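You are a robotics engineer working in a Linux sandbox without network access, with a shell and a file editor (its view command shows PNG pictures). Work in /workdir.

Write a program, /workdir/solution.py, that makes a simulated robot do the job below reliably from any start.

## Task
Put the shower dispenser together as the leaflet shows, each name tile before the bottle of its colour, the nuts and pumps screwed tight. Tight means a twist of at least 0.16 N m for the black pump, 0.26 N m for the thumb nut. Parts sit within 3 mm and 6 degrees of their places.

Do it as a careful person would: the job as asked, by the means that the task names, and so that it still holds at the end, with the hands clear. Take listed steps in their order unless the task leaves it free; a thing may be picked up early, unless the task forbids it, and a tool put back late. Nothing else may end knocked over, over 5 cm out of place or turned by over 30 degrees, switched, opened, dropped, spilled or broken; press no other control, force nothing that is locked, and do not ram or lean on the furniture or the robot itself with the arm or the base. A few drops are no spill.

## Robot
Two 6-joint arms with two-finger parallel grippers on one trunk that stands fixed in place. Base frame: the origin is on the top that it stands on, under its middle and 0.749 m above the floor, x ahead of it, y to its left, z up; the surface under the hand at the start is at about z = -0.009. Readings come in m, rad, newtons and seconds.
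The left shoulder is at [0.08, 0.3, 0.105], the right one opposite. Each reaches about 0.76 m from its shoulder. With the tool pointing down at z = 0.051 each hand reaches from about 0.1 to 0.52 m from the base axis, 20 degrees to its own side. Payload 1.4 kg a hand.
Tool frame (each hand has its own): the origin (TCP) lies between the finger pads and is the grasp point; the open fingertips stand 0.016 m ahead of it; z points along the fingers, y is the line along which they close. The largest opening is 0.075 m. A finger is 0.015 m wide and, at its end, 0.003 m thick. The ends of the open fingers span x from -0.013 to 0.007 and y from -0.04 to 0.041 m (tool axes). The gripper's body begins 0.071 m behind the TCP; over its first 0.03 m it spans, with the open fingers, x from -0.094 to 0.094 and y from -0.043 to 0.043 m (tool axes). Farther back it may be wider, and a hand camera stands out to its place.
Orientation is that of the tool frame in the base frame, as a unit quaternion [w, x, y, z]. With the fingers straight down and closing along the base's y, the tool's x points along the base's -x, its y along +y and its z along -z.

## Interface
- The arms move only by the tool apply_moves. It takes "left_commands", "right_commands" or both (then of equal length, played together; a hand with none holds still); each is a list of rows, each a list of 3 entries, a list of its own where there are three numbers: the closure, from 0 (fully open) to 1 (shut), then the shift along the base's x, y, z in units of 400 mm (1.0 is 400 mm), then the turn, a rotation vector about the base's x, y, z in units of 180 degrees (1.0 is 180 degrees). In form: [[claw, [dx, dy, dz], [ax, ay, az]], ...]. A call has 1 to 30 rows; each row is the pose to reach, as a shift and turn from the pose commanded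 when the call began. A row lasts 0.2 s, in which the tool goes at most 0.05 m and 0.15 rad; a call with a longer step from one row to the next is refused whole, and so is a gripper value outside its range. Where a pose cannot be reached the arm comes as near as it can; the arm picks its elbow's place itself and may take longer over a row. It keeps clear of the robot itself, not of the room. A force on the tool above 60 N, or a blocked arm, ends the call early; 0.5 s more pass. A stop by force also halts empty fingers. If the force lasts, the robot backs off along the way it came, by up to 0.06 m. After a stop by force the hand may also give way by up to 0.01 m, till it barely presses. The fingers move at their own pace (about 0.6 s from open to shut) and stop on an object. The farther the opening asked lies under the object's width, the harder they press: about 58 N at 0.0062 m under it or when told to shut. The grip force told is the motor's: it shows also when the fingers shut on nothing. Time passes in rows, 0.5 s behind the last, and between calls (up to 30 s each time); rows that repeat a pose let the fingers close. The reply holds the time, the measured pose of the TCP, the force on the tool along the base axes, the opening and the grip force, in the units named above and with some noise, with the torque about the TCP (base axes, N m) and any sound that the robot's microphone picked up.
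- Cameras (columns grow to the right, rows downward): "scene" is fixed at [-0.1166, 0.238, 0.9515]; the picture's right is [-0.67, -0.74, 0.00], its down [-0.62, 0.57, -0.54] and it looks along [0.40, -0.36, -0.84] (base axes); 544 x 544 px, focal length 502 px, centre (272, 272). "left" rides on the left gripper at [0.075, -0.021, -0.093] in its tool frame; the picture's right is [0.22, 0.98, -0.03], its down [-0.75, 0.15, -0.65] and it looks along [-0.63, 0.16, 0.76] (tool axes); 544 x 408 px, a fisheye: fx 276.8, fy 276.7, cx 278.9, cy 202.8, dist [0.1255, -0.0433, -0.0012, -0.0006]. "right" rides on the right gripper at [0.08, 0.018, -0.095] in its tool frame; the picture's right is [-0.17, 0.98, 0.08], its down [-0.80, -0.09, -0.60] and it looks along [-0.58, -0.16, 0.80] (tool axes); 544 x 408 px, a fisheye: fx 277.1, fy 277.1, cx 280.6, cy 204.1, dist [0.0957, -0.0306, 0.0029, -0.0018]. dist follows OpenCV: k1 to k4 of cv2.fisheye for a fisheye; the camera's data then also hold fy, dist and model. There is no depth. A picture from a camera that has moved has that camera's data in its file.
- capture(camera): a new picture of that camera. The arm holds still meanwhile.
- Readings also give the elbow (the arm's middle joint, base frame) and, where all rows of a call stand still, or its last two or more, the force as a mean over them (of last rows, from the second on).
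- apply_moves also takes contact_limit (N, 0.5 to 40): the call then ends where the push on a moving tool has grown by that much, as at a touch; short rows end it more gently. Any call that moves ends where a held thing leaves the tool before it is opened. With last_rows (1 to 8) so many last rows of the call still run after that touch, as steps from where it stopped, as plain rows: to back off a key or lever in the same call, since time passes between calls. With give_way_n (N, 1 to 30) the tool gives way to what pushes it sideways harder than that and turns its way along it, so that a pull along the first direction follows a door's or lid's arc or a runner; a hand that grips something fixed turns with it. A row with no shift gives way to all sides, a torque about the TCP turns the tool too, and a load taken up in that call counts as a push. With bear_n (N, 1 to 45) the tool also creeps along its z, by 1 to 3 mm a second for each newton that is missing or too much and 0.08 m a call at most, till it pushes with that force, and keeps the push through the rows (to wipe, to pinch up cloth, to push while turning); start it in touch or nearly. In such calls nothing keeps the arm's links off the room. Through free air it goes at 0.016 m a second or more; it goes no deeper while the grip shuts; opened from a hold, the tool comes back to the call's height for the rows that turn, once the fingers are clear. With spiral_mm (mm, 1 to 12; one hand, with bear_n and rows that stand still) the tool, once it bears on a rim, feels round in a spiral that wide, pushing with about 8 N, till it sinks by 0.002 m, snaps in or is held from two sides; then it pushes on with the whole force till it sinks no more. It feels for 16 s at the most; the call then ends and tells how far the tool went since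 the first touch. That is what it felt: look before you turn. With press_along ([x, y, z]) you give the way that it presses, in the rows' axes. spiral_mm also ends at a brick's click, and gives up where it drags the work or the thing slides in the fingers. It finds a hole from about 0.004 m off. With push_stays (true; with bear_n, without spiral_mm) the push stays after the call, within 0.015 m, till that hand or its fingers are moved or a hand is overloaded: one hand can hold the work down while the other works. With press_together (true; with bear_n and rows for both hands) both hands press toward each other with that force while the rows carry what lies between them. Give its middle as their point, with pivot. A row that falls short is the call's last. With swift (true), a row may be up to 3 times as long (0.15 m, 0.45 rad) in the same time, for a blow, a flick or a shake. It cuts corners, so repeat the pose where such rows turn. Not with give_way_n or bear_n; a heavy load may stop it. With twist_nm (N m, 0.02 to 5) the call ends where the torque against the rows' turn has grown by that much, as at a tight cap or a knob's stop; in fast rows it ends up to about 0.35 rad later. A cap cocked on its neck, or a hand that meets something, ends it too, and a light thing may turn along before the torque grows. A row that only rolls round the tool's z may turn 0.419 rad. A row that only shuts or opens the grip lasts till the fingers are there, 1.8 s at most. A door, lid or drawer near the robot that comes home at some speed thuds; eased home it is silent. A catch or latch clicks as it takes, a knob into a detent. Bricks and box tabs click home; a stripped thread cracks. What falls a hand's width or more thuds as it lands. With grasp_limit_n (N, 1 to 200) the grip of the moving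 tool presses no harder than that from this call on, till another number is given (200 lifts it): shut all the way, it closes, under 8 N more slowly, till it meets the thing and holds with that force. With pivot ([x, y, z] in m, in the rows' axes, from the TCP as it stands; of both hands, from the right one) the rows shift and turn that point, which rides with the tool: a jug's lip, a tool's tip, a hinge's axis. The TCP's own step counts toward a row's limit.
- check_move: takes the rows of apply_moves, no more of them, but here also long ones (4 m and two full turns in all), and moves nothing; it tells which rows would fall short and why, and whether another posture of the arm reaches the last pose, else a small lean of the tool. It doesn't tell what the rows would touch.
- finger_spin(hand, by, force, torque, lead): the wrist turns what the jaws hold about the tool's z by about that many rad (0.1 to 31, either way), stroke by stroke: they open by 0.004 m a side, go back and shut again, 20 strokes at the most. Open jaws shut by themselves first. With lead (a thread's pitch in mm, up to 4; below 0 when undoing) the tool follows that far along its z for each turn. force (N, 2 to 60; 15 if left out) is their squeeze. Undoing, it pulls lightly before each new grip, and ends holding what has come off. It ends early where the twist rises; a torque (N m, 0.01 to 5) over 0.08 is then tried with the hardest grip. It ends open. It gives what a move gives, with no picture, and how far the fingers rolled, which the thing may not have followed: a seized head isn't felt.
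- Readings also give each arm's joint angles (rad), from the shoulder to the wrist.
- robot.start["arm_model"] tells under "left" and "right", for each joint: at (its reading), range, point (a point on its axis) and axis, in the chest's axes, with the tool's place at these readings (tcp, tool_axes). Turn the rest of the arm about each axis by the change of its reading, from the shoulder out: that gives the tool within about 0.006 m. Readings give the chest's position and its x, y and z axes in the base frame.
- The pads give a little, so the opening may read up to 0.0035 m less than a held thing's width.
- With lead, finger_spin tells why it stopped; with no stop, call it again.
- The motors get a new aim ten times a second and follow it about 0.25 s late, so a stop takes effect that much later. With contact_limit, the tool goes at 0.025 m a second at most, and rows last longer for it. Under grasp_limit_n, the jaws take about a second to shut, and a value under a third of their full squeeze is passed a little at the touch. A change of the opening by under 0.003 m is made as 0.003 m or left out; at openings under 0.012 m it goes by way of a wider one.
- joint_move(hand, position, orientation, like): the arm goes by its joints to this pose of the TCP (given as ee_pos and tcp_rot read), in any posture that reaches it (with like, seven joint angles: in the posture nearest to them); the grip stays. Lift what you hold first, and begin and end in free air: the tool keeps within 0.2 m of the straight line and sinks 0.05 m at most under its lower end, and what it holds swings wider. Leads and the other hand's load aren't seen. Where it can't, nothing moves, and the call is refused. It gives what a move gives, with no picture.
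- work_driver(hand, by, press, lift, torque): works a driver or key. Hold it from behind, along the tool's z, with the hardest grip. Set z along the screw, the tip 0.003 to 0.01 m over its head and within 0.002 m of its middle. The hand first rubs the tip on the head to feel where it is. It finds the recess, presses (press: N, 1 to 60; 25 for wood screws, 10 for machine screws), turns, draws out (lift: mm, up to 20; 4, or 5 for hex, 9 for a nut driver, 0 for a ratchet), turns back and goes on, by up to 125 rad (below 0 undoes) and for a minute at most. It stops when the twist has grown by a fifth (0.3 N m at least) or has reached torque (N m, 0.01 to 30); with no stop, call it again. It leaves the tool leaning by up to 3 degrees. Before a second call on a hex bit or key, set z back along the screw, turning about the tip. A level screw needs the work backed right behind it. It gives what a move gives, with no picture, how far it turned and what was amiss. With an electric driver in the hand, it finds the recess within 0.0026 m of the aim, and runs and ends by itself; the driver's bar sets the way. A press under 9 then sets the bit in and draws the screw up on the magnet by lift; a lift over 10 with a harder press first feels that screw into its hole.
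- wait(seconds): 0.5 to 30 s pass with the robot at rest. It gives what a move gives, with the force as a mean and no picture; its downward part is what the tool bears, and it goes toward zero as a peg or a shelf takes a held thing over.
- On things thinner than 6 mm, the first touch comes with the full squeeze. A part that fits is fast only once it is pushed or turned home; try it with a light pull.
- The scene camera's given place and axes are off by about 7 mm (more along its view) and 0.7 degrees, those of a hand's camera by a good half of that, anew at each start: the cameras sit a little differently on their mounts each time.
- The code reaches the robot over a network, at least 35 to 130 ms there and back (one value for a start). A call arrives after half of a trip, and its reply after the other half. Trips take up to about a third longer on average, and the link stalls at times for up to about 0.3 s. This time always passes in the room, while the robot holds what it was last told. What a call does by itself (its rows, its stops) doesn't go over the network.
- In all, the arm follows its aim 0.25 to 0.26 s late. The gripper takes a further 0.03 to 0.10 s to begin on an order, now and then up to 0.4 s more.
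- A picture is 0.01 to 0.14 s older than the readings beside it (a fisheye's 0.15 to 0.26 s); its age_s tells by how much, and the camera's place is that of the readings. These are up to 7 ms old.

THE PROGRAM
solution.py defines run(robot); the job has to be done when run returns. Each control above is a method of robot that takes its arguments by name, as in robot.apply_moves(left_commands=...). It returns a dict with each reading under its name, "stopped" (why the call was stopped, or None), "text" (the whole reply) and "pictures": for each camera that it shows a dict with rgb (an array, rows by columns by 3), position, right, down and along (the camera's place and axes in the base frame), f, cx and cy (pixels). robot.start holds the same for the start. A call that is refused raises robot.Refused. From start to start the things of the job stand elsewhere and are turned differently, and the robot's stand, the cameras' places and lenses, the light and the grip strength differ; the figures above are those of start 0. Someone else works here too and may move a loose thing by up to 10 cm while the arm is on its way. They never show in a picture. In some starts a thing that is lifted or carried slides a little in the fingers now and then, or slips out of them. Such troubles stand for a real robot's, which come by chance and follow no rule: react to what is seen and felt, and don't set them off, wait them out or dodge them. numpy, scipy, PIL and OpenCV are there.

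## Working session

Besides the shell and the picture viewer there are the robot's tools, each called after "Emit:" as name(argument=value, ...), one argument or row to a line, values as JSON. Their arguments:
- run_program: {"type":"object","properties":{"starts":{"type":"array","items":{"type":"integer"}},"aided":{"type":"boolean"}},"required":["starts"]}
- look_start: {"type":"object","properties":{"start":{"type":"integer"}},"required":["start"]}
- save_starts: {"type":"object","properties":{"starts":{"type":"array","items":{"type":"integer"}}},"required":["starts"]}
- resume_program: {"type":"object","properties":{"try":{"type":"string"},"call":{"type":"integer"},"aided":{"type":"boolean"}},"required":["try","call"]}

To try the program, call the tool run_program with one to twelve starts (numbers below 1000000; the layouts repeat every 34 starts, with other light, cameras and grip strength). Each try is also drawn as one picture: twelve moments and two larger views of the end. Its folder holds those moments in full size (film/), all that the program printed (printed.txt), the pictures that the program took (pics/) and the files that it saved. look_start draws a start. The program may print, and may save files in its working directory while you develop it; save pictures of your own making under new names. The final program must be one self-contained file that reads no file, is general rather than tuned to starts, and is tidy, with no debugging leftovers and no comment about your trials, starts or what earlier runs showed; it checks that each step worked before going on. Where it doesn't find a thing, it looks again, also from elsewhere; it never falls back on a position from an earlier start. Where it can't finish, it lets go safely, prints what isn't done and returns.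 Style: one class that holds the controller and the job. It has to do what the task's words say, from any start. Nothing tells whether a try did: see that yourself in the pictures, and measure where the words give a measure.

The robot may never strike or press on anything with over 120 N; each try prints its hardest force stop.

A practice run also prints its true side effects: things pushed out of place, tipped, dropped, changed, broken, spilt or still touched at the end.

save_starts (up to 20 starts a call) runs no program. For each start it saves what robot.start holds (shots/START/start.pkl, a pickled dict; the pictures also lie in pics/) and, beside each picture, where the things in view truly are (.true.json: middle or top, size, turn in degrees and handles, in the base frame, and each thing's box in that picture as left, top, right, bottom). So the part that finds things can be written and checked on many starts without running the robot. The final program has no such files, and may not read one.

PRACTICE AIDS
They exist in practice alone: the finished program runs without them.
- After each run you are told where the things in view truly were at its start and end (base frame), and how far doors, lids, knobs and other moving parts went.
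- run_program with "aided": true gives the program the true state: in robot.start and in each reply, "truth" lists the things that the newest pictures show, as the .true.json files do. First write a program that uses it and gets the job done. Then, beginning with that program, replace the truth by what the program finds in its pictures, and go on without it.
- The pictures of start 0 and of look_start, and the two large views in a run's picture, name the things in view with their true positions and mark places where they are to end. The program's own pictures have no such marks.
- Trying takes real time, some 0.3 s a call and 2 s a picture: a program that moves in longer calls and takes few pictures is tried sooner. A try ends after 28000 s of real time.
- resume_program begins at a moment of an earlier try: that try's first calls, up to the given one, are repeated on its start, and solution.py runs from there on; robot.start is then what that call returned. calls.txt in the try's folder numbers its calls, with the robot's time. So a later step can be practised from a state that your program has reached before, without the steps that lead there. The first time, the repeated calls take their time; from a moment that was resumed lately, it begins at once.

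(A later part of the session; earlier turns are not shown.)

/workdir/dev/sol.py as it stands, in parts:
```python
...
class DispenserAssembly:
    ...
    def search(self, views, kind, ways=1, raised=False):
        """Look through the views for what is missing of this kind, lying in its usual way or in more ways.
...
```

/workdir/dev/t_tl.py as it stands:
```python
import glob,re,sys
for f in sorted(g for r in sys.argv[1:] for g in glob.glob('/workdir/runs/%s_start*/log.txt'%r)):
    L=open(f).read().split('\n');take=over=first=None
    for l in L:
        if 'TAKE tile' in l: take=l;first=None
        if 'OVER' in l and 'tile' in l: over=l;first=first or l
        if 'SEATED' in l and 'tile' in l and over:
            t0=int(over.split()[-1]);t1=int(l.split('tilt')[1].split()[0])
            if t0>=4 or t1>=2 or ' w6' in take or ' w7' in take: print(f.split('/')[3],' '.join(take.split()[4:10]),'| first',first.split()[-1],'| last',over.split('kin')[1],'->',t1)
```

```bash
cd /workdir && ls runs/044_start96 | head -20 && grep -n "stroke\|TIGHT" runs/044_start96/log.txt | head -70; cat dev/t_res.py
```

```text
calls.txt
ck_0116_stock.pkl
ck_0136_take.pkl
ck_0172_take.pkl
ck_0203_take.pkl
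ck_0241_take.pkl
ck_0311_take.pkl
ck_0515_take.pkl
ck_0820_take.pkl
ck_0971_take.pkl
ck_1134_take.pkl
ck_1169_take.pkl
ck_1365_take.pkl
ck_1400_take.pkl
ck_1442_take.pkl
ck_1460_take.pkl
ck_1497_end.pkl
film
film.png
log.txt
154:356 t778 stroke nut 0.45  thumb nut (1 -1) foot 119 yaw 87 tilt 0
160:367 t802 stroke nut 0.87  thumb nut (1 -1) foot 119 yaw -58 tilt 0
166:377 t825 stroke nut 1.28  thumb nut (1 -1) foot 118 yaw 158 tilt 0
172:388 t849 stroke nut 1.69  thumb nut (1 -1) foot 118 yaw 15 tilt 0
178:399 t873 stroke nut 2.10  thumb nut (1 -1) foot 118 yaw 230 tilt 0
184:409 t896 stroke nut 2.51  thumb nut (1 -1) foot 117 yaw 86 tilt 0
190:419 t920 stroke nut 2.97  thumb nut (1 -0) foot 117 yaw -78 tilt 0
196:429 t944 stroke nut 3.42  thumb nut (1 -1) foot 116 yaw 121 tilt 0
202:438 t966 stroke nut 3.88  thumb nut (1 -0) foot 116 yaw -44 tilt 0
208:448 t990 stroke nut 4.33  thumb nut (1 -0) foot 116 yaw 155 tilt 0
214:458 t1014 stroke nut 4.78  thumb nut (1 -0) foot 115 yaw -9 tilt 0
220:469 t1039 stroke nut 5.17 RESISTED thumb nut (1 -0) foot 115 yaw 222 tilt 0
226:479 t1057 stroke nut 5.22 RESISTED thumb nut (1 -0) foot 115 yaw 219 tilt 0
232:491 t1074 stroke nut 5.28 RESISTED thumb nut (1 -0) foot 115 yaw 218 tilt 0
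238:501 t1087 stroke nut 5.29 RESISTED thumb nut (1 -0) foot 115 yaw 217 tilt 0
244:511 t1100 stroke nut 5.32 RESISTED thumb nut (1 -0) foot 115 yaw 214 tilt 0
250:515 t1110 TIGHT nut 5.32
281:563 t1206 stroke nut 0.25  thumb nut (0 1) foot 119 yaw 200 tilt 0
287:573 t1226 stroke nut 0.49  thumb nut (0 1) foot 119 yaw 110 tilt 0
293:585 t1249 stroke nut 0.74  thumb nut (0 1) foot 119 yaw 22 tilt 0
299:593 t1266 stroke nut 0.98  thumb nut (0 1) foot 119 yaw -67 tilt 0
305:605 t1288 stroke nut 1.23  thumb nut (0 1) foot 118 yaw 201 tilt 0
311:617 t1311 stroke nut 1.48  thumb nut (0 1) foot 118 yaw 112 tilt 0
317:627 t1331 stroke nut 1.72  thumb nut (0 1) foot 118 yaw 21 tilt 0
323:639 t1353 stroke nut 1.97  thumb nut (0 1) foot 118 yaw -68 tilt 0
329:652 t1377 stroke nut 2.22  thumb nut (0 1) foot 118 yaw 201 tilt 0
335:662 t1397 stroke nut 2.46  thumb nut (0 1) foot 117 yaw 110 tilt 0
341:673 t1418 stroke nut 2.71  thumb nut (0 1) foot 117 yaw 20 tilt 0
347:683 t1438 stroke nut 2.96  thumb nut (0 1) foot 117 yaw -70 tilt 0
353:693 t1458 stroke nut 3.20  thumb nut (0 1) foot 117 yaw 200 tilt 0
359:704 t1479 stroke nut 3.45  thumb nut (0 1) foot 116 yaw 111 tilt 0
365:713 t1497 stroke nut 3.69  thumb nut (0 1) foot 116 yaw 20 tilt 0
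371:723 t1516 stroke nut 3.94  thumb nut (0 1) foot 116 yaw -69 tilt 0
377:735 t1539 stroke nut 4.19  thumb nut (0 1) foot 116 yaw 201 tilt 0
383:744 t1558 stroke nut 4.43  thumb nut (0 1) foot 115 yaw 110 tilt 0
389:753 t1576 stroke nut 4.68  thumb nut (0 1) foot 115 yaw 20 tilt 0
395:762 t1595 stroke nut 4.92  thumb nut (0 1) foot 115 yaw -69 tilt 0
401:774 t1615 stroke nut 5.01 RESISTED thumb nut (0 1) foot 115 yaw 259 tilt 0
407:787 t1633 stroke nut 5.02 RESISTED thumb nut (0 1) foot 115 yaw 253 tilt 0
413:797 t1646 stroke nut 5.03 RESISTED thumb nut (0 1) foot 115 yaw 251 tilt 0
419:801 t1654 TIGHT nut 5.03
472:879 t1824 stroke pump 0.32  black pump (6 4) foot 43 yaw 120 tilt 0
478:892 t1853 stroke pump 0.52  black pump (5 -4) foot 43 yaw 48 tilt 0
484:903 t1881 stroke pump 0.78  black pump (-5 -4) foot 42 yaw -48 tilt 0
490:913 t1906 stroke pump 1.10  black pump (-2 7) foot 41 yaw 197 tilt 0
496:923 t1931 stroke pump 1.37  black pump (7 2) foot 40 yaw 101 tilt 0
502:933 t1958 stroke pump 1.69  black pump (-2 -7) foot 39 yaw -14 tilt 0
508:945 t1987 stroke pump 1.88  black pump (-7 -0) foot 39 yaw -85 tilt 0
514:956 t2011 stroke pump 1.91 RESISTED black pump (-7 1) foot 39 yaw 267 tilt 0
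520:967 t2026 stroke pump 1.92 RESISTED black pump (-7 1) foot 39 yaw 267 tilt 0
527:971 t2034 TIGHT pump 1.92
569:1032 t2166 stroke pump 0.32  black pump (6 5) foot 43 yaw 130 tilt 0
575:1042 t2193 stroke pump 0.64  black pump (2 -6) foot 42 yaw 15 tilt 0
581:1059 t2230 stroke pump 0.93  black pump (-7 1) foot 41 yaw 267 tilt 0
587:1072 t2264 stroke pump 1.25  black pump (3 7) foot 40 yaw 152 tilt 0
593:1085 t2295 stroke pump 1.55  black pump (5 -4) foot 40 yaw 45 tilt 0
599:1094 t2321 stroke pump 1.81  black pump (-5 -4) foot 39 yaw -51 tilt 0
605:1107 t2348 stroke pump 1.91 RESISTED black pump (-7 -0) foot 39 yaw -83 tilt 0
611:1119 t2365 stroke pump 1.92 RESISTED black pump (-7 -0) foot 39 yaw -83 tilt 0
617:1130 t2380 stroke pump 1.92 RESISTED black pump (-7 -0) foot 39 yaw -83 tilt 0
624:1134 t2390 TIGHT pump 1.92
675:1238 t2619 stroke pump 0.32  black pump (6 2) foot 43 yaw 111 tilt 0
681:1251 t2649 stroke pump 0.45  black pump (6 -4) foot 43 yaw 63 tilt 0
687:1263 t2681 stroke pump 0.77  black pump (-6 -4) foot 42 yaw -52 tilt 0
693:1273 t2707 stroke pump 1.03  black pump (-4 6) foot 41 yaw 212 tilt 0
699:1282 t2732 stroke pump 1.33  black pump (6 2) foot 40 yaw 105 tilt 0
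705:1297 t2764 stroke pump 1.43  black pump (6 -3) foot 40 yaw 70 tilt 0
711:1307 t2793 stroke pump 1.74  black pump (-5 -5) foot 39 yaw -46 tilt 0
717:1318 t2819 stroke pump 1.91 RESISTED black pump (-7 1) foot 39 yaw 259 tilt 0
723:1332 t2843 stroke pump 1.92 RESISTED black pump (-7 2) foot 39 yaw 259 tilt 0
import glob,re,sys
kind=sys.argv[1]
for f in sorted(glob.glob('/workdir/runs/0[3-9][0-9]_start*/log.txt')):
    run=f.split('/')[3]
    if run[:3]<(sys.argv[2] if len(sys.argv)>2 else '038'): continue
    out=[];cur=[];s=None;prev=0;lean=''
    for l in open(f):
        w=l.split()
        if 'STOCK' in l: s=float(w[3][2:])
        if len(w)>8 and w[2]=='take': lean=w[4][0]+w[8]
        if len(w)>3 and w[2]=='stroke' and w[3]==kind:
            t=float(w[4]);ft=re.search(r'foot (\S+)',l)
            if 'RESISTED' in l: cur.append('%.2f>%.2f'%(prev,t))
            elif cur and cur[-1]!='.': cur.append('.')
            prev=t
        if 'TIGHT '+kind in l: out.append(lean+' '+' '.join(cur)+(' gap %.1f'%(float(ft.group(1))-120*s) if ft and kind=='nut' else ''));cur=[];prev=0
    if out: print(run[1:3]+'/'+run[9:],'s%.2f'%s,' | '.join(out))
```

```bash
cd /workdir && cat src/70_handling.py
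```

```text
    # ------------------------------------------------------------ handling

    def take(self, move):
        """Grip the part after a last look at it."""
        arm, part, back = move.arm, move.part, shift(z=-GRIPS[move.part.kind].back)
        self.move, part.inspected = move, False
        if np.isinf(move.cost):
            raise RuntimeError("the %s is out of reach" % part.kind)
        self.open_to(arm, move.width + SPARE)
        self.travel(arm, joint_angles(arm.base, part.pose @ move.grip @ back))
        views = [self.look(arm)]
        if part.seat is not None:
            self.set_stand(self.see_stand(views, False))
            part.pose = self.see_seated(views, part, 0.001)
        elif (shows(views[0], part, self.besides(part))
              and self.refit(views, part, (0.008, 0.004, 0.002)) < 0.7 * STOCK[part.kind][1]):
            raise RuntimeError("the %s is not where it was" % part.kind)
        move.origin, goal = part.pose, part.pose @ move.grip
        self.settle(arm, goal @ back, 0.002)
        self.glide(arm, goal)
        self.settle(arm, goal)
        if length(gap(arm.tool, goal)[:3]) > 0.005:
            self.glide(arm, goal @ back)
            raise RuntimeError("something keeps the fingers from the %s" % part.kind)
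        if part.kind == "tile" and abs(part.pose[2, 1]) > 0.9:
            tips = carry(arm.tool[None], finger_balls(arm.opening))[0]
            self.dip(arm, (tips[:, 2] - tips[:, 3]).min() - centre_of(part)[2] + 0.006)
        slack = gap(invert(move.grip), invert(arm.tool) @ part.pose) * [1, 0, 1, 0, 1, 0]
        arm.part, arm.width, arm.grasp = part, move.width, invert(nudge(invert(move.grip), slack))
        self.open_to(arm, 0)
        self.check_grip(arm)

    def holds(self, arm):
        return -min(0.005, 0.8 * arm.width) < arm.opening - arm.width < 0.003

    def check_grip(self, arm):
        if not self.holds(arm):
            raise RuntimeError("the %s is not in the fingers as it should be" % arm.part.kind)

    def edge_away(self, arm, goal):
        """Glide toward the goal as far as the arm reaches and comes no nearer to anything than it should."""
        q = np.r_[[arm.q], joint_angles(arm.base, between(arm.tool, goal, 0.008))]
        free = self.clearances(arm, q, self.besides(arm.part))
        fine = (self.room(arm, q) > -0.06) & (free > np.minimum(free[0], 0) - 0.004).all(1)
        if fine[1]:
            self.follow(arm, q[1:][np.logical_and.accumulate(fine[1:])])

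    def let_go(self, arm):
        part, arm.part = arm.part, None
        self.open_to(arm, max(arm.width, arm.opening) + SPARE)
        self.edge_away(arm, arm.tool @ shift(z=-GRIPS[part.kind].back))

    def see_held(self, arm, views, anew=True):
        """Correct the held part's pose in the fingers; anew, also where it has clearly slid or swung between them."""
        self.check_grip(arm)
        part, axes, blockers = arm.part, arm.tool[:3, :3], self.besides(arm.part)
        steps = np.kron(np.eye(2), axes)
        steps[:3, 3:] = np.cross(axes.T, part.pose[:3, 3] - arm.tool[:3, 3]).T
        lone = sum(shows(view, part, blockers) for view in views) < 2
        wobble = {"bottle": 0.01 * (not lone), "tile": 0.03}.get(part.kind, 0.01)
        spread = steps * [0.001, 0.0005, 0.001, wobble, 0.02, wobble]
        slides = {(x, 0, z, 0, 0, 0): 1.6 for x in (0, -4, 4, -8, 8) for z in (0, -4, 4, 8)}
        slides |= {(0, 0, 0, 0, swing, 0): 1.6 for swing in (-12, -8, -4, 4, 8, 12)}
        slides |= {(*-sunk * axes[2] * [1, 0, 1], 0, 0, 0): min(sunk, 1)
                   for sunk in np.arange(0, min(21, 300 * part.shape.radius), 4)}
        fits = [(fit_outline(views, part.shape, nudge(part.pose, spread @ slide), spread, (0.004, 0.002, 0.001),
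                             blockers, 0.02), doubt) for slide, doubt in slides.items() if anew or not doubt]
        best = fits[np.argmax([fit.share - doubt * (0.8 / (fit.count + 1) ** 0.5 + 0.13 * lone)
                               for fit, doubt in fits])][0]
        part.pose, arm.grasp = best.pose, invert(best.pose) @ arm.tool
        return best.share

    def put_down(self, arm, spot):
        """Set the held part on the table; if it is left to tip over, it has to be found anew."""
        part = arm.part
        self.travel(arm, joint_angles(arm.base, shift(z=LIFT) @ spot @ arm.grasp))
        if part.kind != "pump":
            self.see_held(arm, [self.look(arm)])
        self.glide(arm, shift(z=-0.002) @ spot @ arm.grasp, 0.005)
        self.settle(arm, shift(z=-0.002) @ spot @ arm.grasp, 0.002)
        self.let_go(arm)
        part.pose = spot
        if -0.9 < spot[2, 2] < -0.2:
            self.things = self.besides(part)

    def watch(self, arm, level):
        """Bring the other hand's camera to where it sees the held part from the side, down to this level."""
        part, hand, (_, across, ahead, place) = arm.part, hand_of(arm), arm.tool[:3].T
        point, marks = 0.3 * place + 0.7 * apply(part.pose, level * Z)[0], apply(part.pose, part.shape.edges[::9, :3])

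        def dislike(ways):
            seen = np.mean([~hidden_by(hand.shape, hand.pose, mark, point + 0.2 * ways, 0.001) for mark in marks], 0)
            face = np.minimum(np.abs(ways @ part.pose[:3, 1]), 0.4) * (part.kind == "tile")
            return -4 * np.abs(ways @ across) - ways @ ahead - 25 * np.minimum(seen, 0.3) - 8 * face

        _, other, q = self.viewpoint(self.other(arm), point, 0.18 - level / 2, dislike, self.besides(part))
        self.open_to(other, 0.013)
        with contextlib.suppress(RuntimeError):
            self.travel(other, q)

    def sight(self, arm, seat, anew=True):
        """Look at the held part and the stand together, with the other hand too if that stands by.

        For a pump, the stand counts as being where its bottle is. A round part's seat turns with the part.
        """
        on_bottle, grasp = arm.part.kind == "pump", arm.grasp
        views = [self.look(eye) for eye in (arm, self.other(arm)) if not self.parked(eye)]
        self.set_stand(self.see_stand(views[:1], not on_bottle))
        self.align(views[1:], not on_bottle)
        self.see_held(arm, views, anew)
        if arm.part.kind in THREADS:
            seat[:] = seat @ turn("z", yaw_of(grasp @ invert(arm.grasp)))
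        if on_bottle:
            bottle = min(self.fitted("bottle"), key=lambda bottle: abs(bottle.seat[0, 3] - seat[0, 3]))
            self.set_stand(self.see_seated(views, bottle, 0.0003) @ invert(bottle.seat))

    def height_over(self, arm, seat):
        """How far the held part is over its seat; for the bar, its higher end."""
        pose = invert(self.stand.pose) @ arm.part.pose
        return pose[2, 3] - seat[2, 3] + abs(pose[2, 0]) * POST_X * (arm.part.kind == "bar")

    def hover(self, arm, aim, level, tolerance):
        """Hold the part where a short dip brings it to the aim, most exactly so at this level of the part.

        What the shoulder alone can make good counts little.
        """
        goal, point = self.stand.pose @ aim @ arm.grasp, apply(invert(arm.grasp), level * Z)[0]
        q = joint_angles(arm.base, goal)
        if not self.room(arm, q) > -0.04:
            raise RuntimeError("the seat is out of reach with this grip")
        sweep = jacobian(arm.base, q, apply(goal, point)[0])[:3, 1]
        q[1] += (0.002 + 4 * tolerance) / sweep[2]
        weights = np.diag([1, 1, 0.25, 0.02, 0.02, GRIPS[arm.part.kind].lever])
        weights[:2, 2] = -sweep[:2] / sweep[2]
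        goal = tool_pose(arm.base, q)
        self.settle(arm, goal, tolerance, point, weights)
        if length((apply(goal, point) - apply(arm.tool, point))[0] * [1, 1, 0.5]) > 0.0075:
            raise RuntimeError("something keeps the %s from its place" % arm.part.kind)

    def peck(self, arm, seat, mouth, level, play):
        """Dip the part at the mouth, each time a little farther aside, until it goes in; says whether it did."""
        inside = max(mouth - 0.004, mouth / 2)
        for n in range(8):
            aside = 0.55 * play * n ** 0.5 * np.exp(2.4j * n)
            askew = turn("z", 2 * DEG * np.sin(2.1 * n) * (n > 1 and arm.part.kind == "tile"))
            self.sight(arm, seat)
            self.hover(arm, shift(aside.real, aside.imag, mouth) @ seat @ askew, level, 0.4 * play)
            self.dip(arm, max(self.height_over(arm, seat) - mouth, 0) + 0.004)
            if self.height_over(arm, seat) > mouth - 0.001:
                self.dip(arm, 0.006)
            for _ in range(3):
                before = self.height_over(arm, seat)
                if before > inside - 0.002:
                    self.glide(arm, shift(z=-min(mouth, 0.007) - 0.002) @ arm.tool, 0.003)
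                if self.height_over(arm, seat) > before - 0.0018:
                    break
            if self.height_over(arm, seat) < inside + 0.002:
                self.sight(arm, seat, False)
                if self.height_over(arm, seat) < inside:
                    return True
            top = max(self.height_over(arm, seat), mouth)
            self.glide(arm, self.stand.pose @ shift(z=top + 0.009) @ seat @ arm.grasp, 0.005)
        return False

    def lower(self, arm, seat, height):
        """Lower the part bit by bit to this height over its seat, as long as it follows."""
        before = np.inf
        while height + 0.001 < self.height_over(arm, seat) < before - 0.002:
            before = self.height_over(arm, seat)
            self.glide(arm, self.stand.pose @ shift(z=max(before - 0.016, height)) @ seat @ arm.grasp, 0.005)

    def insert(self, arm, seat):
        """Aim the part by sight and work it down into its seat; says whether it got there.

        A tile is straightened at the end, since it would stay wedged if it leaned as far as its slot lets it.
        """
        for n, (mouth, level, play) in enumerate(self.scale * np.array(GRIPS[arm.part.kind].mouths)):
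            if n:
                self.park(self.other(arm))
                self.lower(arm, seat, mouth + 0.006)
                if self.height_over(arm, seat) > mouth + 0.015:
                    return False
            self.watch(arm, level)
            if not n:
                self.sight(arm, seat)
                self.hover(arm, shift(z=mouth) @ seat, level, 0.0012)
            if not self.peck(arm, seat, mouth, level, play):
                return False
        if arm.part.kind == "tile":
            seat = nudge(seat, 0.6 * gap(seat, upright(seat)))
        slide = BAR_SLIDE * (arm.part.kind == "bar")
        self.lower(arm, seat, slide - 0.002)
        return max(self.height_over(arm, seat) - slide, length(gap(self.stand.pose @ seat, arm.part.pose)[:2])) < 0.005

    def withdraw(self, arm, seat):
        """Raise the held part out of its seat; says whether it is clear of it."""
        for _ in range(4):
            depth = rise_of(arm.part, self.scale) - self.height_over(arm, seat)
            if depth < 0.005 or length(gap(self.stand.pose @ seat, arm.part.pose)[:2]) > 0.03:
                return True
            self.edge_away(arm, shift(z=depth + 0.003) @ arm.tool)
        return False

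    def fit(self, arm, seat):
        """Carry the held part to its seat, put it in and see that it is there."""
        part, rise = arm.part, shift(z=rise_of(arm.part, self.scale))
        self.travel(arm, joint_angles(arm.base, rise @ self.stand.pose @ seat @ arm.grasp))
        for _ in range(3):
            if self.insert(arm, seat):
                self.let_go(arm)
                part.seat = upright(seat)
                return self.confirm(part)
            self.withdraw(arm, seat)
        raise RuntimeError("the %s does not go in" % part.kind)

    def fit_at_seat(self, views, part):
        """The best fit of a part that should be in its seat but may have stuck at the mouth, wholly or by one end."""
        mouth, middle = GRIPS[part.kind].mouths[-1][0], shift(*part.shape.centre)
        stuck = [shift(0.004 * np.cos(n), 0.004 * np.sin(n), mouth) for n in range(6)]
        if part.kind not in THREADS:
            stuck += [shift(z=mouth / 2) @ middle @ turn("y", way * mouth / part.shape.high[0]) @ invert(middle)
                      for way in (0.53, -0.53)]
        fits = [fit_outline(views, part.shape, part.pose @ offset, flat(0.002, 0.03, up, 0.02),
                            (0.004, 0.003, 0.002), self.besides(part))
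                for offsets, up in (([shift()], 0.0005), (stuck, 0.003)) for offset in offsets]
        return max(fits, key=lambda fit: fit.share + 0.05 * (fit is fits[0]))

    def sits(self, part):
        """Whether the part is seen to sit in its seat, a tile also upright; finds where a pump's nozzle points."""
        views, top, tile = [], shift(z=part.shape.high[2]), part.kind == "tile"
        for _ in range(2):
            views += self.look_at((self.stand.pose @ part.seat @ top)[:3, 3], 0.13 + part.shape.radius, 2, part,
                                  side=-self.stand.pose[:3, 1] * tile)
            self.set_stand(self.see_stand(views))
            self.align(views)
            fit = self.fit_at_seat(views, part)
            miss, part.pose = gap(part.pose @ top, fit.pose @ top), fit.pose
            if (fit.share > (0.7 + 0.6 * tile) * STOCK[part.kind][1] and length(miss[:3]) < 0.004 - 0.002 * tile
                    and length(miss[3:5]) < 6 * DEG):
                if part.kind == "pump":
                    nozzle = yaw_of(invert(self.stand.pose) @ best_roll(views, part, self.besides(part)))
                    part.seat = shift(*part.seat[:3, 3]) @ turn("z", nozzle)
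                self.set_stand(self.stand.pose)
                return True
        return False

    def confirm(self, part):
        """Check that the part sits in its seat; if it doesn't, it counts as loose again unless it is screwed fast."""
        seen = self.sits(part)
        part.inspected = seen or (part.tight and part.kind in THREADS)
        if not part.inspected:
            part.seat, part.turned = None, 0.0
        if not seen:
            raise RuntimeError("the %s does not sit in its place" % part.kind)

    def stroke(self, move):
        """Grip the seated part, turn it clockwise and let go; says whether the twist that it needs was reached."""
        arm, part, thread = move.arm, move.part, THREADS[move.part.kind]
        self.take(move)
        start, axis = arm.tool, shift(*part.pose[:3, 3])
        angles = np.linspace(0, move.angle, int(move.angle / thread.pace) + 2)[:30]
        aims = joint_angles(arm.base, axis @ turn("z", -angles) @ invert(axis) @ start)
        aims = aims[np.logical_and.accumulate(self.room(arm, aims) > -0.03)]
        if len(aims) < 2:
            raise RuntimeError("the wrist can't turn the %s from here" % part.kind)
        lead = 0.8 * lead_for(arm, aims[1:], np.tanh(np.diff(aims, axis=0) / 0.0033))
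        resisted = self.send(arm, aims[1:] + lead, twist_nm=TWIST_MARGIN * thread.torque)
        turned = (0.5 - yaw_of(arm.tool @ invert(start))) % (2 * np.pi) - 0.5
        shares = np.minimum([part.turned, part.turned + turned], 2 * np.pi * thread.turns) / (2 * np.pi * thread.turns)
        part.seat = part.seat @ self.scaled(0, 0, thread.travel * (shares[0] - shares[1]))
        part.seat = part.seat @ turn("z", -turned * (part.kind == "pump"))
        part.turned += turned
        self.let_go(arm)
        self.set_stand(self.stand.pose)
        return resisted

    def screw(self, part):
        """Turn the seated part down its thread until two strokes in a row meet the twist asked for almost at once.

        One such stroke has to do if the stand turns along.
        """
        run_down, stand, resisted, firm = 2 * np.pi * THREADS[part.kind].turns, self.stand.pose, False, 0
        for _ in range(70):
            before = part.turned
            resisted = self.stroke(self.plan_stroke(part, 2 if resisted else 8))
            dragged = gap(stand, self.stand.pose)[5] < -4 * DEG
            firm = (firm + 1 + dragged) * (resisted and part.turned - before < 0.3)
            if firm > 1 or part.turned > run_down + 4 * np.pi * (len(part.failures) + 1):
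                break
        part.tight = firm > 1 and (part.turned > 0.7 * run_down or len(part.failures) > 2)
        self.confirm(part)
        if not part.tight:
            raise RuntimeError("the %s does not come tight as it should" % part.kind)
        print("A %s is tight after %.2f turns." % (part.kind, part.turned / (2 * np.pi)))
```

```bash
cd /workdir && cat > dev/t_true.py <<'E'
import glob,re,sys
for f in sorted(glob.glob('/workdir/runs/%s_start*/log.txt'%sys.argv[1])):
    out=[];tot=None;tail=[]
    for l in open(f):
        w=l.split()
        if len(w)>3 and w[2]=='stroke':
            m=re.search(r'yaw (\S+)',l)
            t=float(w[4])
            if not m: continue
            y=float(m.group(1))
            if tot is None: tot=t*360
            else:
                d=(t-pt)*360
                dd=((py-y)-d+180)%360-180+d
                tot+=dd
                if 'RESISTED' in l or tail: tail.append('%d/%d%s'%(dd,d,'' if 'RESISTED' in l else '-'))
            py,pt=y,t
        if 'TIGHT' in l:
            out.append('%s %s true %.2f [%s]'%(w[3],w[4],tot/360,' '.join(tail)));tot=None;tail=[]
    print(f.split('/')[3]);print('   '+'\n   '.join(out))
E
python dev/t_true.py 044; python dev/t_tl.py 044
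```

```text
044_start102
   nut 6.81 true 6.82 [19/21 3/7 4/7]
   nut 6.88 true 6.80 [69/82 0/10 1/14]
   pump 2.20 true 2.19 [0/7 0/0]
   pump 2.18 true 2.19 [12/14 0/0]
   pump 2.20 true 2.19 [90/90 0/3 0/3]
044_start103
   nut 6.99 true 6.86 [119/126 3/7 2/10]
   nut 7.21 true 6.85 [95/104 1/14 2/21 1/17 2/25 2/25 0/3 0/3]
   pump 1.71 true 1.71 [43/46 0/0 0/0]
   pump 1.72 true 1.71 [90/93 0/0 0/3]
   pump 1.71 true 1.71 [27/25 3/3 1/3]
044_start106
   nut 6.32 true 6.34 [133/129 6/7 3/3]
   nut 6.36 true 6.35 [67/75 3/7 2/7]
   pump 1.88 true 1.87 [74/75 1/0 0/3]
   pump 1.88 true 1.87 [53/57 0/0 0/3]
   pump 1.87 true 1.87 [9/14 -1/0]
044_start112
   nut 5.94 true 5.97 [34/36 6/7 1/7]
   nut 5.96 true 6.01 [62/61 9/7 2/3]
   pump 1.76 true 1.75 [62/64 -1/0 1/3]
   pump 1.76 true 1.75 [33/36 0/0 0/3]
   pump 1.70 true 1.75 [43/43 8/14 1/0]
044_start82
   nut 6.84 true 6.82 [67/75 3/7 4/7]
   nut 6.80 true 6.80 [36/35 0/7 1/3]
   pump 2.43 true 2.43 [21/21 5/3 1/3]
   pump 2.44 true 2.44 [30/32 4/3 0/3]
   pump 2.44 true 2.43 [33/36 0/3 0/0]
044_start84
   nut 6.40 true 6.42 [147/147 9/7 3/3]
   nut 6.37 true 6.41 [9/7 4/7]
   pump 1.99 true 1.98 [20/18 3/3 4/7]
   pump 1.99 true 1.98 [82/82 2/3 2/3]
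   pump 2.05 true 2.05 [21/21 4/3 5/3]
044_start85
   nut 5.26 true 5.25 [77/75 7/28 3/3 3/3]
   nut 5.31 true 5.24 [100/115 3/7 2/10]
   pump 1.79 true 1.78 [3/10 0/0]
   pump 1.79 true 1.79 [5/7 -1/0]
   pump 1.81 true 1.80 [3/7 0/3]
044_start87
   nut 7.29 true 7.33 [0/3 5/3]
   nut 7.32 true 7.33 [80/79 4/7 0/3]
   pump 2.14 true 2.14 [50/54 6/3 2/3]
   pump 2.13 true 2.14 [33/36 3/3 4/3]
   pump 2.13 true 2.14 [52/53 4/3 1/3]
044_start88
   nut 6.25 true 6.31 [67/64 3/3 3/0]
   nut 6.40 true 6.30 [111/111 3/21 2/21 0/3 0/7]
   pump 2.36 true 2.36 [28/28 -1/0 1/3]
   pump 2.35 true 2.36 [10/10 4/3]
   pump 2.35 true 2.36 [80/82 0/3 0/0]
044_start91
   nut 6.58 true 6.59 [86/86 6/7 4/3]
   nut 6.56 true 6.60 [103/104 3/3 2/3]
   pump 1.74 true 1.73 [79/82 0/3 0/0]
   pump 1.73 true 1.74 [-1/0 1/0]
   pump 1.74 true 1.73 [82/82 0/0 0/3]
044_start94
   nut 5.67 true 5.68 [26/28 2/3 3/3]
   nut 5.85 true 5.70 [20/32 2/21 3/25 0/3 0/3]
   pump 1.98 true 1.98 [73/75 4/3 1/3]
   pump 1.98 true 1.98 [15/14 0/3]
   pump 1.99 true 1.98 [51/50 2/7 1/3]
044_start96
   nut 5.32 true 5.10 [129/140 2/17 0/21 1/3 2/10]
   nut 5.03 true 5.11 [31/32 6/3 1/3]
   pump 1.92 true 1.91 [7/10 0/3]
   pump 1.92 true 1.91 [32/35 0/3 0/0]
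   pump 1.93 true 1.91 [54/61 0/3 0/3]
044_start102 right cost 12.8 lean -15 w6 | first 6 | last  2.7 [0.1 -0.2 4.1 | -3.0 1.5 0.2] teal tile (-0 -0) foot 21 yaw -1 tilt 4 -> 0
044_start102 right cost 12.8 lean -15 w6 | first 6 | last  3.1 [0.0 0.1 3.6 | -3.4 -0.4 0.5] cream tile (-1 -1) foot 19 yaw 1 tilt 3 -> 0
044_start106 left cost 13.6 lean -15 w6 | first 6 | last  1.5 [-0.9 0.7 1.5 | -2.3 -0.0 0.0] orange tile (1 -1) foot 18 yaw 181 tilt 3 -> 0
044_start106 left cost 13.9 lean -0 w6 | first 7 | last  1.9 [-0.2 -0.1 1.8 | -3.3 0.2 -0.3] cream tile (1 -0) foot 17 yaw 180 tilt 4 -> 0
044_start112 left cost 15.2 lean -15 w6 | first 6 | last  5.8 [-0.3 -0.7 7.5 | -3.4 -0.4 0.1] orange tile (0 -0) foot 23 yaw 181 tilt 4 -> 0
044_start82 right cost 15.1 lean -0 w6 | first 6 | last  0.3 [0.6 0.5 0.3 | -1.6 -0.4 0.2] teal tile (-0 -1) foot 15 yaw 0 tilt 5 -> 0
044_start84 left cost 3.5 lean -46 w43 | first 0 | last  1.3 [-0.6 0.1 0.7 | -3.1 2.5 1.8] cream tile (0 0) foot 15 yaw 0 tilt 4 -> 0
044_start84 left cost 12.9 lean -35 w43 | first 1 | last  0.8 [0.1 0.2 1.1 | -3.3 2.7 0.9] orange tile (1 1) foot 15 yaw 0 tilt 4 -> 0
044_start85 right cost 14.2 lean -15 w6 | first 6 | last  1.3 [0.0 0.1 1.0 | -3.6 -1.0 -0.2] teal tile (-1 -1) foot 16 yaw 0 tilt 2 -> 0
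044_start87 left cost 4.2 lean -35 w50 | first 0 | last  2.1 [-0.6 -0.3 1.7 | -3.1 2.7 -0.2] teal tile (0 0) foot 17 yaw 180 tilt 4 -> 0
044_start87 left cost 12.8 lean -15 w6 | first 6 | last  2.3 [-0.6 0.8 2.4 | -3.9 -0.5 -0.8] orange tile (0 -0) foot 19 yaw 180 tilt 2 -> 0
044_start87 left cost 12.8 lean -15 w6 | first 6 | last  1.7 [-0.5 -0.4 1.9 | -4.1 0.1 0.3] cream tile (-0 -1) foot 18 yaw 0 tilt 2 -> 0
044_start88 left cost 6.7 lean -46 w46 | first 1 | last  1.9 [-0.1 -0.3 1.6 | -4.9 1.3 0.4] cream tile (-1 0) foot 16 yaw 181 tilt 4 -> 0
044_start91 right cost 13.6 lean 15 w6 | first 7 | last  2.2 [-0.7 0.7 2.1 | -1.8 0.5 -0.1] teal tile (0 -0) foot 17 yaw 181 tilt 3 -> 0
044_start94 right cost 14.6 lean -0 w6 | first 6 | last  1.3 [-0.2 0.7 1.5 | -2.7 -0.0 1.4] cream tile (1 -1) foot 17 yaw 181 tilt 3 -> 0
044_start94 right cost 14.7 lean -15 w6 | first 6 | last  0.1 [0.3 0.4 -0.1 | -2.6 -0.8 -0.2] orange tile (-0 -1) foot 15 yaw 180 tilt 4 -> 0
```

```bash
cd /workdir && cat build.py && wc -l src/* && cat src/00_geometry.py src/10_arm.py src/20_shapes.py
```

```text
"""python build.py -> dev/sol.py (the final program); `python build.py final` also copies it to solution.py"""
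import glob,sys,re
parts=[open(f).read().strip('\n') for f in sorted(glob.glob('/workdir/src/*.py'))]
s=''
for p in parts: s+=('' if not s else '\n\n' if p.startswith('    ') else '\n\n\n')+p
s+='\n';compile(s,'sol','exec')
open('/workdir/dev/sol.py','w').write(s)
if 'final' in sys.argv: open('/workdir/solution.py','w').write(s)
print(s.count('\n'),'lines; long:',[i+1 for i,l in enumerate(s.split('\n')) if len(l)>120])
   116 src/00_geometry.py
   138 src/10_arm.py
   120 src/20_shapes.py
   110 src/25_parts.py
   150 src/30_vision.py
   133 src/35_calibration.py
   186 src/40_finding.py
    80 src/45_grips.py
   117 src/50_motion.py
    99 src/55_paths.py
   264 src/60_seeing.py
   109 src/65_planning.py
   294 src/70_handling.py
   103 src/80_job.py
  2019 total
"""Assemble the shower dispenser with two soft arms and their hand cameras.

The arms first look over the table and calibrate their joints and cameras on its
pattern. Parts are found and followed by fitting their outlines to the pictures.
Each part is then taken, carried and fitted in the order of the leaflet: bottles,
locking bar, thumb nuts, pumps, name tiles.

Poses are 4 x 4 matrices in the base frame, with z counted from the table's top;
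units are m, rad, N and s.
"""
import contextlib
import functools
import itertools
import math
from types import SimpleNamespace as Record

import cv2
import numpy as np
from scipy.sparse.csgraph import dijkstra
from scipy.spatial.transform import Rotation

X, Y, Z = np.eye(3)
DEG = np.pi / 180


# ---------------------------------------------------------------- geometry

def length(v):
    return np.sqrt(np.sum(np.square(v), axis=-1))


def unit(v):
    return v / (length(v)[..., None] + 1e-12)


def dot(a, b):
    return np.sum(a * b, axis=-1)


def shift(x=0.0, y=0.0, z=0.0):
    """Translation; the arguments may be arrays."""
    offset = np.stack(np.broadcast_arrays(x, y, z), -1)
    pose = np.tile(np.eye(4), offset.shape[:-1] + (1, 1))
    pose[..., :3, 3] = offset
    return pose


def turn(axis, angle):
    """Rotation about the axis "x", "y" or "z"; the angle may be an array."""
    i, j = {"x": (1, 2), "y": (2, 0), "z": (0, 1)}[axis]
    pose = np.tile(np.eye(4), np.shape(angle) + (1, 1))
    pose[..., i, i] = pose[..., j, j] = np.cos(angle)
    pose[..., j, i] = np.sin(angle)
    pose[..., i, j] = -np.sin(angle)
    return pose


def invert(pose):
    return np.linalg.inv(pose)


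def apply(pose, points):
    """Points (n x 3) carried by one pose or by a stack of poses."""
    return points @ pose[..., :3, :3].swapaxes(-1, -2) + pose[..., None, :3, 3]


def nudge(pose, step):
    """The pose shifted by step[:3] and turned about its origin by step[3:]."""
    result = pose.copy()
    result[:3, 3] += step[:3]
    result[:3, :3] = Rotation.from_rotvec(step[3:]).as_matrix() @ pose[:3, :3]
    return result


def gap(start, end):
    """The step for nudge that leads from one pose to another."""
    spin = Rotation.from_matrix(end[:3, :3] @ start[:3, :3].T).as_rotvec()
    return np.r_[end[:3, 3] - start[:3, 3], spin]


def between(start, end, step):
    """Poses on the straight way from start (left out) to end, step (m) or 5 * step (rad) apart at most."""
    whole = gap(start, end)
    count = int(max(length(whole[:3]), length(whole[3:]) / 5) / step) + 1
    return np.array([nudge(start, whole * (n + 1) / count) for n in range(count)])


def yaw_of(pose):
    return np.arctan2(pose[1, 0], pose[0, 0])


def upright(pose):
    return shift(*pose[:3, 3]) @ turn("z", yaw_of(pose))


def grid(*axes):
    """Every combination of the given values, one flat array for each axis."""
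    return [a.ravel() for a in np.meshgrid(*axes, indexing="ij")]


def shortest_way(roads, is_open):
    """The nodes on the shortest way from node 0 to node 1 by open roads, given their lengths; None if none is found."""
    is_open = functools.cache(lambda a, b, test=is_open: test([a, b]))
    for _ in range(150):
        onward = dijkstra(roads, indices=1, return_predecessors=True)[1]
        way = [0, onward[0]]
        while way[-1] > 1:
            way.append(onward[way[-1]])
        if way[-1] != 1:
            break
        blocked = [(a, b) for a, b in zip(way, way[1:]) if not is_open(a, b)]
        if not blocked:
            return way
        for a, b in blocked:
            roads[a, b] = roads[b, a] = 0
    return None
# ---------------------------------------------------------------- the arms
# Joint angles q: swing, shoulder, elbow, wrist pitch, wrist yaw, roll.
# side is 1 for the left arm and -1 for the right one.

UPPER_ARM, FOREARM, WRIST, ELBOW_BEND = 0.264, 0.2522, 0.074, 0.2402
TCP_FROM_WRIST = np.array([0.044, 0.0, 0.1663])
JOINT_LOW = np.array([-2.58, -1.53, 0.3, -1.535, -1.5, -2.055])
JOINT_HIGH = np.array([2.58, 2.05, 3.05, 1.535, 1.5, 2.055])
# The widest opening of the fingers, and by how much they open wider than what they take.
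FULL_OPENING, SPARE = 0.075, 0.012
# By how much the hand may be tilted against what is known.
TILT_DOUBT = 0.025
# How far a joint's command must lead it, backward and forward, to overcome its friction; what share of its load
# adds to that friction; and by what share of the lead the joint jerks when it comes free.
DEAD_BAND = np.array([(0.8, 0.85, 0.85, 1.35, 0.95, 0.95), (0.65, 0.4, 0.45, 1.3, 0.95, 0.95)]) * DEG
LOAD_FRICTION = np.array([[0.175], [0.125]])
JERK = np.array([0.08, 0.14, 0.12, 0.07, 0.06, 0.05])
STIFFNESS = np.array([80, 80, 80, 40, 10, 10])
JOINT_SETS = np.array(list(itertools.product((0, 1), repeat=6))[1:])
# Expected value and spread of what is calibrated: six joint offsets, four flexes under weight and
# three plays; the camera's shift and turn on its mount; the shift and turn of the arm's base.
JOINT_TRIMS, CAMERA_TRIMS, BASE_TRIMS = np.s_[:13], np.s_[13:19], np.s_[19:]
TRIM_MEAN = np.r_[np.zeros(6), np.array([0.035, 0.03, 0.19, 0.18, 0.09, 0.05, 0.18]) * DEG,
                  np.zeros(6), 0, 0, 0.005, 0, -DEG, 0]
TRIM_SPREAD = np.r_[np.array([0.4, 0.5, 1, 1.7, 1.5, 2.5, 0.015, 0.02, 0.05, 0.07, 0.04, 0.06, 0.1]) * DEG,
                    0.005, 0.003, 0.005, np.full(3, 0.25 * DEG), 0.01, 0.004, 0.006, np.array([0.2, 0.4, 0.1]) * DEG]


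def linkage(base, q):
    """A point on each joint's axis, these axes, and the tool's pose."""
    swing, shoulder, elbow, pitch, yaw, roll = np.moveaxis(np.asarray(q, float), -1, 0)
    plane = base @ turn("z", swing)
    out, across, up, origin = np.moveaxis(plane[..., :3, :], -1, 0)
    points = [origin, origin + 0.02 * out]
    for size, angle in ((UPPER_ARM, shoulder), (FOREARM, shoulder + elbow - ELBOW_BEND),
                        (WRIST, shoulder + elbow + pitch)):
        points.append(points[-1] + size * (np.sin(angle)[..., None] * out + np.cos(angle)[..., None] * up))
    wrist = plane @ turn("y", shoulder + elbow + pitch)
    tool = wrist @ turn("x", yaw) @ turn("z", roll)
    tool[..., :3, 3] = points[-1] + tool[..., :3, :3] @ TCP_FROM_WRIST
    axes = [up, across, across, across, wrist[..., :3, 0], tool[..., :3, 2]]
    return np.stack(points + points[-1:], -2), np.stack(axes, -2), tool


def tool_pose(base, q):
    return linkage(base, q)[2]


def joint_angles(base, tool):
    """Inverse kinematics, elbow up; NaN where the pose is too far away."""
    tool = invert(base) @ tool
    wrist = tool[..., :3, 3] - tool[..., :3, :3] @ TCP_FROM_WRIST
    swing = np.arctan2(wrist[..., 1], wrist[..., 0])
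    local = turn("z", -swing) @ tool
    slope = np.arctan2(local[..., 0, 2], local[..., 2, 2]) % (2 * np.pi)
    out = length(wrist[..., :2]) - 0.02 - WRIST * np.sin(slope)
    up = wrist[..., 2] - WRIST * np.cos(slope)
    cosine = (out ** 2 + up ** 2 - UPPER_ARM ** 2 - FOREARM ** 2) / (2 * UPPER_ARM * FOREARM)
    bend = np.arccos(np.where(np.abs(cosine) <= 1, cosine, np.nan))
    shoulder = np.arctan2(out, up) - np.arctan2(FOREARM * np.sin(bend), UPPER_ARM + FOREARM * cosine)
    return np.stack([swing, shoulder, bend + ELBOW_BEND, slope - shoulder - bend - ELBOW_BEND,
                     -np.arcsin(np.clip(local[..., 1, 2], -1, 1)),
                     np.arctan2(local[..., 1, 0], local[..., 1, 1])], -1)


def jacobian(base, q, point):
    """Shift (rows 0-2) and turn (rows 3-5) of a point of the hand for each joint."""
    points, axes, _ = linkage(base, q)
    return np.r_[np.cross(axes, point - points).T, axes.T]


def load_on(q):
    """The torque that the arm's weight puts on each joint."""
    points, axes, tool = linkage(shift(), q)
    masses = np.array([1.47, 0.98, 0.47, 0.4, 0.7])
    centres = np.array([points[1:3].mean(0), points[2:4].mean(0), points[4], points[4] + 0.036 * tool[:3, 2],
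                        points[4] + tool[:3, :3] @ [0.005, 0, 0.07]])
    return 9.81 * masses @ np.tril(dot(np.cross(axes, Z), centres[:, None] - points), 1)


def error_terms(q, heading):
    """Matrix from the joint trims to the true joint angles less the readings."""
    load = load_on(q)
    play = np.diag([-heading, 0, 0, np.tanh(load[3] / 0.1), np.tanh(load[4] / 0.1), 0])
    return np.c_[np.eye(6), np.diag(load)[:, 1:5], play[:, [0, 3, 4]]]


def lead_for(arm, q, ways):
    """What to add to the command of joints that are to move in these ways (from -1 to 1), for rows of angles."""
    bands = DEAD_BAND + arm.drag + [LOAD_FRICTION * np.abs(load_on(row)) / STIFFNESS for row in q]
    return ways * np.where(ways > 0, bands[:, 1], bands[:, 0])


def finger_balls(opening):
    """Balls (x, y, z, radius) that fill the two fingers, in the tool frame."""
    rows = ((0.014, 0.002, (-0.008, -0.002, 0.004)), (0.007, 0.0025, (-0.013, -0.005, 0.003)),
            (-0.002, 0.0035, (-0.02, -0.009, 0.002)), (-0.012, 0.0045, (-0.028, -0.014, 0.001)),
            (-0.024, 0.007, (-0.037, -0.019, -0.001)), (-0.038, 0.01, (-0.048, -0.026, -0.003)),
            (-0.056, 0.014, (-0.07, -0.05, -0.028, -0.006)), (-0.068, 0.009, (-0.092,)))
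    return np.array([(x, sign * (opening / 2 + radius), z, radius)
                     for sign in (1, -1) for z, radius, places in rows for x in places])


def hand_balls(side, opening):
    """Balls that fill the fingers, the gripper's body and its camera."""
    plate = [(x, y, -0.084, 0.014) for x in (-0.083, -0.058, -0.033, -0.008) for y in (-0.03, 0, 0.03)]
    racks = [(-0.097, y, -0.068, 0.009) for y in (-0.02, 0, 0.02)]
    motor = [(-0.044, 0, z, 0.033) for z in (-0.11, -0.14, -0.175)]
    stalk = [(x, -0.2 * x * side, -0.122, 0.012) for x in (0, 0.025, 0.05)]
    return np.r_[finger_balls(opening), plate, racks, motor, stalk, [(0.087, -0.017 * side, -0.108, 0.024)]]


def carry(poses, balls):
    """The balls, once for each pose."""
    return np.dstack([apply(poses, balls[:, :3]), np.tile(balls[:, 3], (len(poses), 1))])


def link_balls(points, axes):
    """Balls that fill the arm from the shoulder to the wrist, in the base frame."""
    shoulder, elbow, knuckle, wrist = (points[..., i, :] for i in range(1, 5))
    crown = elbow + 0.06 * unit(np.cross(knuckle - elbow, axes[..., 1, :]))
    centres = ([shoulder + k * (elbow - shoulder) for k in (0, 0.27, 0.52, 0.76, 1)]
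               + [crown + k * (knuckle - crown) for k in (0.15, 0.36, 0.57, 0.78, 1)]
               + [wrist + 0.07 * unit(np.cross(wrist - knuckle, axes[..., 1, :]))])
    centres = np.stack(centres, -2)
    radii = np.array([0.045, 0.042, 0.042, 0.042, 0.055, 0.055, 0.04, 0.04, 0.04, 0.045, 0.042])
    return np.concatenate([centres, np.broadcast_to(radii[:, None], centres.shape[:-1] + (1,))], -1)


def subdivide(path, step):
    """The joint path, less its start, in steps of at most step (m) and 3 * step (rad) of the tool."""
    steps = []
    for start, end in zip(path, path[1:]):
        poses = tool_pose(shift(), np.linspace(start, end, 9))
        change = np.diff(poses, axis=0)
        fastest = max(length(change[:, :3, 3]).max(), length(length(change[:, :3, :3])).max() / 18 ** 0.5)
        steps.extend(np.linspace(start, end, int(8.2 * fastest / step) + 2)[1:])
    return np.array(steps)
# ---------------------------------------------------------------- shapes
# A piece is a pair (solids, edges).
# A solid is a row: centre, half sizes, and 0 for a box, 2 for a cylinder along z or 3 for a ball.
# An edge sample is a row: point, tangent (anticlockwise round its face), normal of
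# its face, normal of the face beyond, rounding radius, and the colour weights by
# which the inside stands out from the outside (zero if that isn't known).

ANY, DARK, LIGHT, YELLOW = (0, 0, 0), (-0.58, -0.58, -0.58), (0.58, 0.58, 0.58), (0.7, 0.35, -1.05)


def edge_rows(points, tangent, face, beyond, rounding, contrast):
    columns = [np.broadcast_to(c, points.shape) for c in (points, tangent, face, beyond)]
    return np.c_[np.hstack(columns), np.full(len(points), rounding), np.broadcast_to(contrast, points.shape)]


def line(start, end, face, beyond, step, rounding=0.0, contrast=ANY):
    start, end = np.asarray(start, float), np.asarray(end, float)
    count = max(1, round(length(end - start) / step))
    points = start + (np.arange(count)[:, None] + 0.5) / count * (end - start)
    return edge_rows(points, unit(end - start), face, beyond, rounding, contrast)


def rim(centre, radius, facing=1, contrast=DARK, flat=True, count=16):
    """A circle that faces up or down: a hole in a face (flat) or a cylinder's end."""
    radial = turn("z", np.arange(count) * 2 * np.pi / count)[:, :3, 0]
    points, face, tangent = centre + radius * radial, facing * Z, np.cross(facing * Z, radial)
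    edges = edge_rows(points, tangent, face, face if flat else radial, 0, contrast)
    if not flat:
        edges = np.r_[edges, edge_rows(points, -tangent, radial, face, 0, contrast)]
    return np.zeros((0, 7)), edges


def recess(centre, size_x, size_y, step, contrast=DARK):
    """The rim of a rectangular recess in a face that looks up."""
    corners = centre + np.array([(1, 1, 0), (-1, 1, 0), (-1, -1, 0), (1, -1, 0)]) * [size_x / 2, size_y / 2, 0]
    return np.zeros((0, 7)), np.vstack([line(corners[i - 1], corners[i], Z, Z, step, 0, contrast) for i in range(4)])


def box(centre, size, step, rounding=0.0, contrast=ANY):
    half = np.array(size) / 2
    edges = []
    for face, beyond in itertools.permutations([X, Y, Z, -X, -Y, -Z], 2):
        along = np.cross(face, beyond) * (half - rounding)
        if along.any():
            middle = centre + (face + beyond) * (half - rounding)
            edges.append(line(middle - along, middle + along, face, beyond, step, rounding, contrast))
    return np.array([[*centre, *half, 0]]), np.vstack(edges)


def cylinder(x, y, bottom, top, radius, step, contrast=ANY, ends=(1, -1), count=16):
    low, high = np.array([x, y, bottom]), np.array([x, y, top])
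    edges = [line(a, b, 0 * Z, 0 * Z, step, radius, contrast) for a, b in ((low, high), (high, low))]
    edges += [rim(high if end > 0 else low, radius, end, contrast, False, count)[1] for end in ends]
    return np.array([[*(low + high) / 2, radius, radius, (top - bottom) / 2, 2]]), np.vstack(edges)


def cluster(balls):
    return np.c_[balls[:, [0, 1, 2, 3, 3, 3]], np.full(len(balls), 3)], np.zeros((0, 16))


def make_shape(pieces, scale=1.0):
    solids, edges = (np.vstack(rows) for rows in zip(*pieces))
    solids[:, :6] *= scale
    edges[:, [0, 1, 2, 12]] *= scale
    low, high = (solids[:, :3] - solids[:, 3:6]).min(0), (solids[:, :3] + solids[:, 3:6]).max(0)
    return Record(solids=solids, edges=edges, low=low, high=high, centre=(low + high) / 2,
                  radius=length(high - low) / 2)


def moved(shape, offset):
    """The shape as a piece of a larger one."""
    return shape.solids + np.r_[offset, np.zeros(4)], shape.edges + np.r_[offset, np.zeros(13)]


def centre_of(thing):
    return thing.pose[:3, :3] @ thing.shape.centre + thing.pose[:3, 3]


def corners_of(thing):
    """The eight corners of each of the thing's solids."""
    signs = np.array(grid(*[(-1, 1)] * 3)).T
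    return apply(thing.pose, thing.shape.solids[:, None, :3] + signs * thing.shape.solids[:, None, 3:6])


def distance_to(solids, points):
    """Signed distance of points from the solids."""
    nearest = np.full(len(points), np.inf)
    for solid in solids:
        outside, curved = np.abs(points - solid[:3]) - solid[3:6], int(solid[6])
        if curved:
            outside = np.c_[length(points[:, :curved] - solid[:curved]) - solid[3], outside[:, curved:]]
        nearest = np.minimum(nearest, length(np.maximum(outside, 0)) + np.minimum(outside.max(1), 0))
    return nearest


def clearance(balls, thing):
    """For each row of balls (x, y, z, radius), its distance from the thing, if that is under 0.04."""
    shape, distance = thing.shape, np.full(balls.shape[:2], 0.04)
    local = (balls[..., :3] - thing.pose[:3, 3]) @ thing.pose[:3, :3]
    outside = np.abs(local - shape.centre) - (shape.high - shape.centre)
    near = np.maximum(np.maximum(outside[..., 0], outside[..., 1]), outside[..., 2]) < balls[..., 3] + 0.04
    if near.any():
        distance[near] = distance_to(shape.solids, local[near]) - balls[near, 3]
    return distance.min(1)


def hidden_by(shape, pose, eye, points, margin):
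    """Which points the shape, grown by the margin, hides from the eye."""
    origin = (eye - pose[:3, 3]) @ pose[:3, :3] - shape.solids[:, :3]
    ray = ((points - eye) @ pose[:3, :3] + 1e-9)[:, None]
    half = np.maximum(shape.solids[:, 3:6] + margin, 1e-4)
    middle, spread = -origin / ray, np.abs(half / ray)
    enter, leave = (middle - spread).max(-1), (middle + spread).min(-1)
    square = dot(ray[..., :2], ray[..., :2])
    middle = -dot(ray[..., :2], origin[:, :2]) / square
    spread = middle ** 2 - (dot(origin[:, :2], origin[:, :2]) - half[:, 0] ** 2) / square
    spread = np.where(shape.solids[:, 6] > 0, np.sqrt(np.maximum(spread, 0)), np.inf)
    enter, leave = np.maximum(enter, middle - spread), np.minimum(leave, middle + spread)
    reached = np.minimum(leave, enter + 5 * max(margin, 0) / length(ray))
    return ((enter < leave) & (leave > 0) & (reached < 1)).any(1)
```

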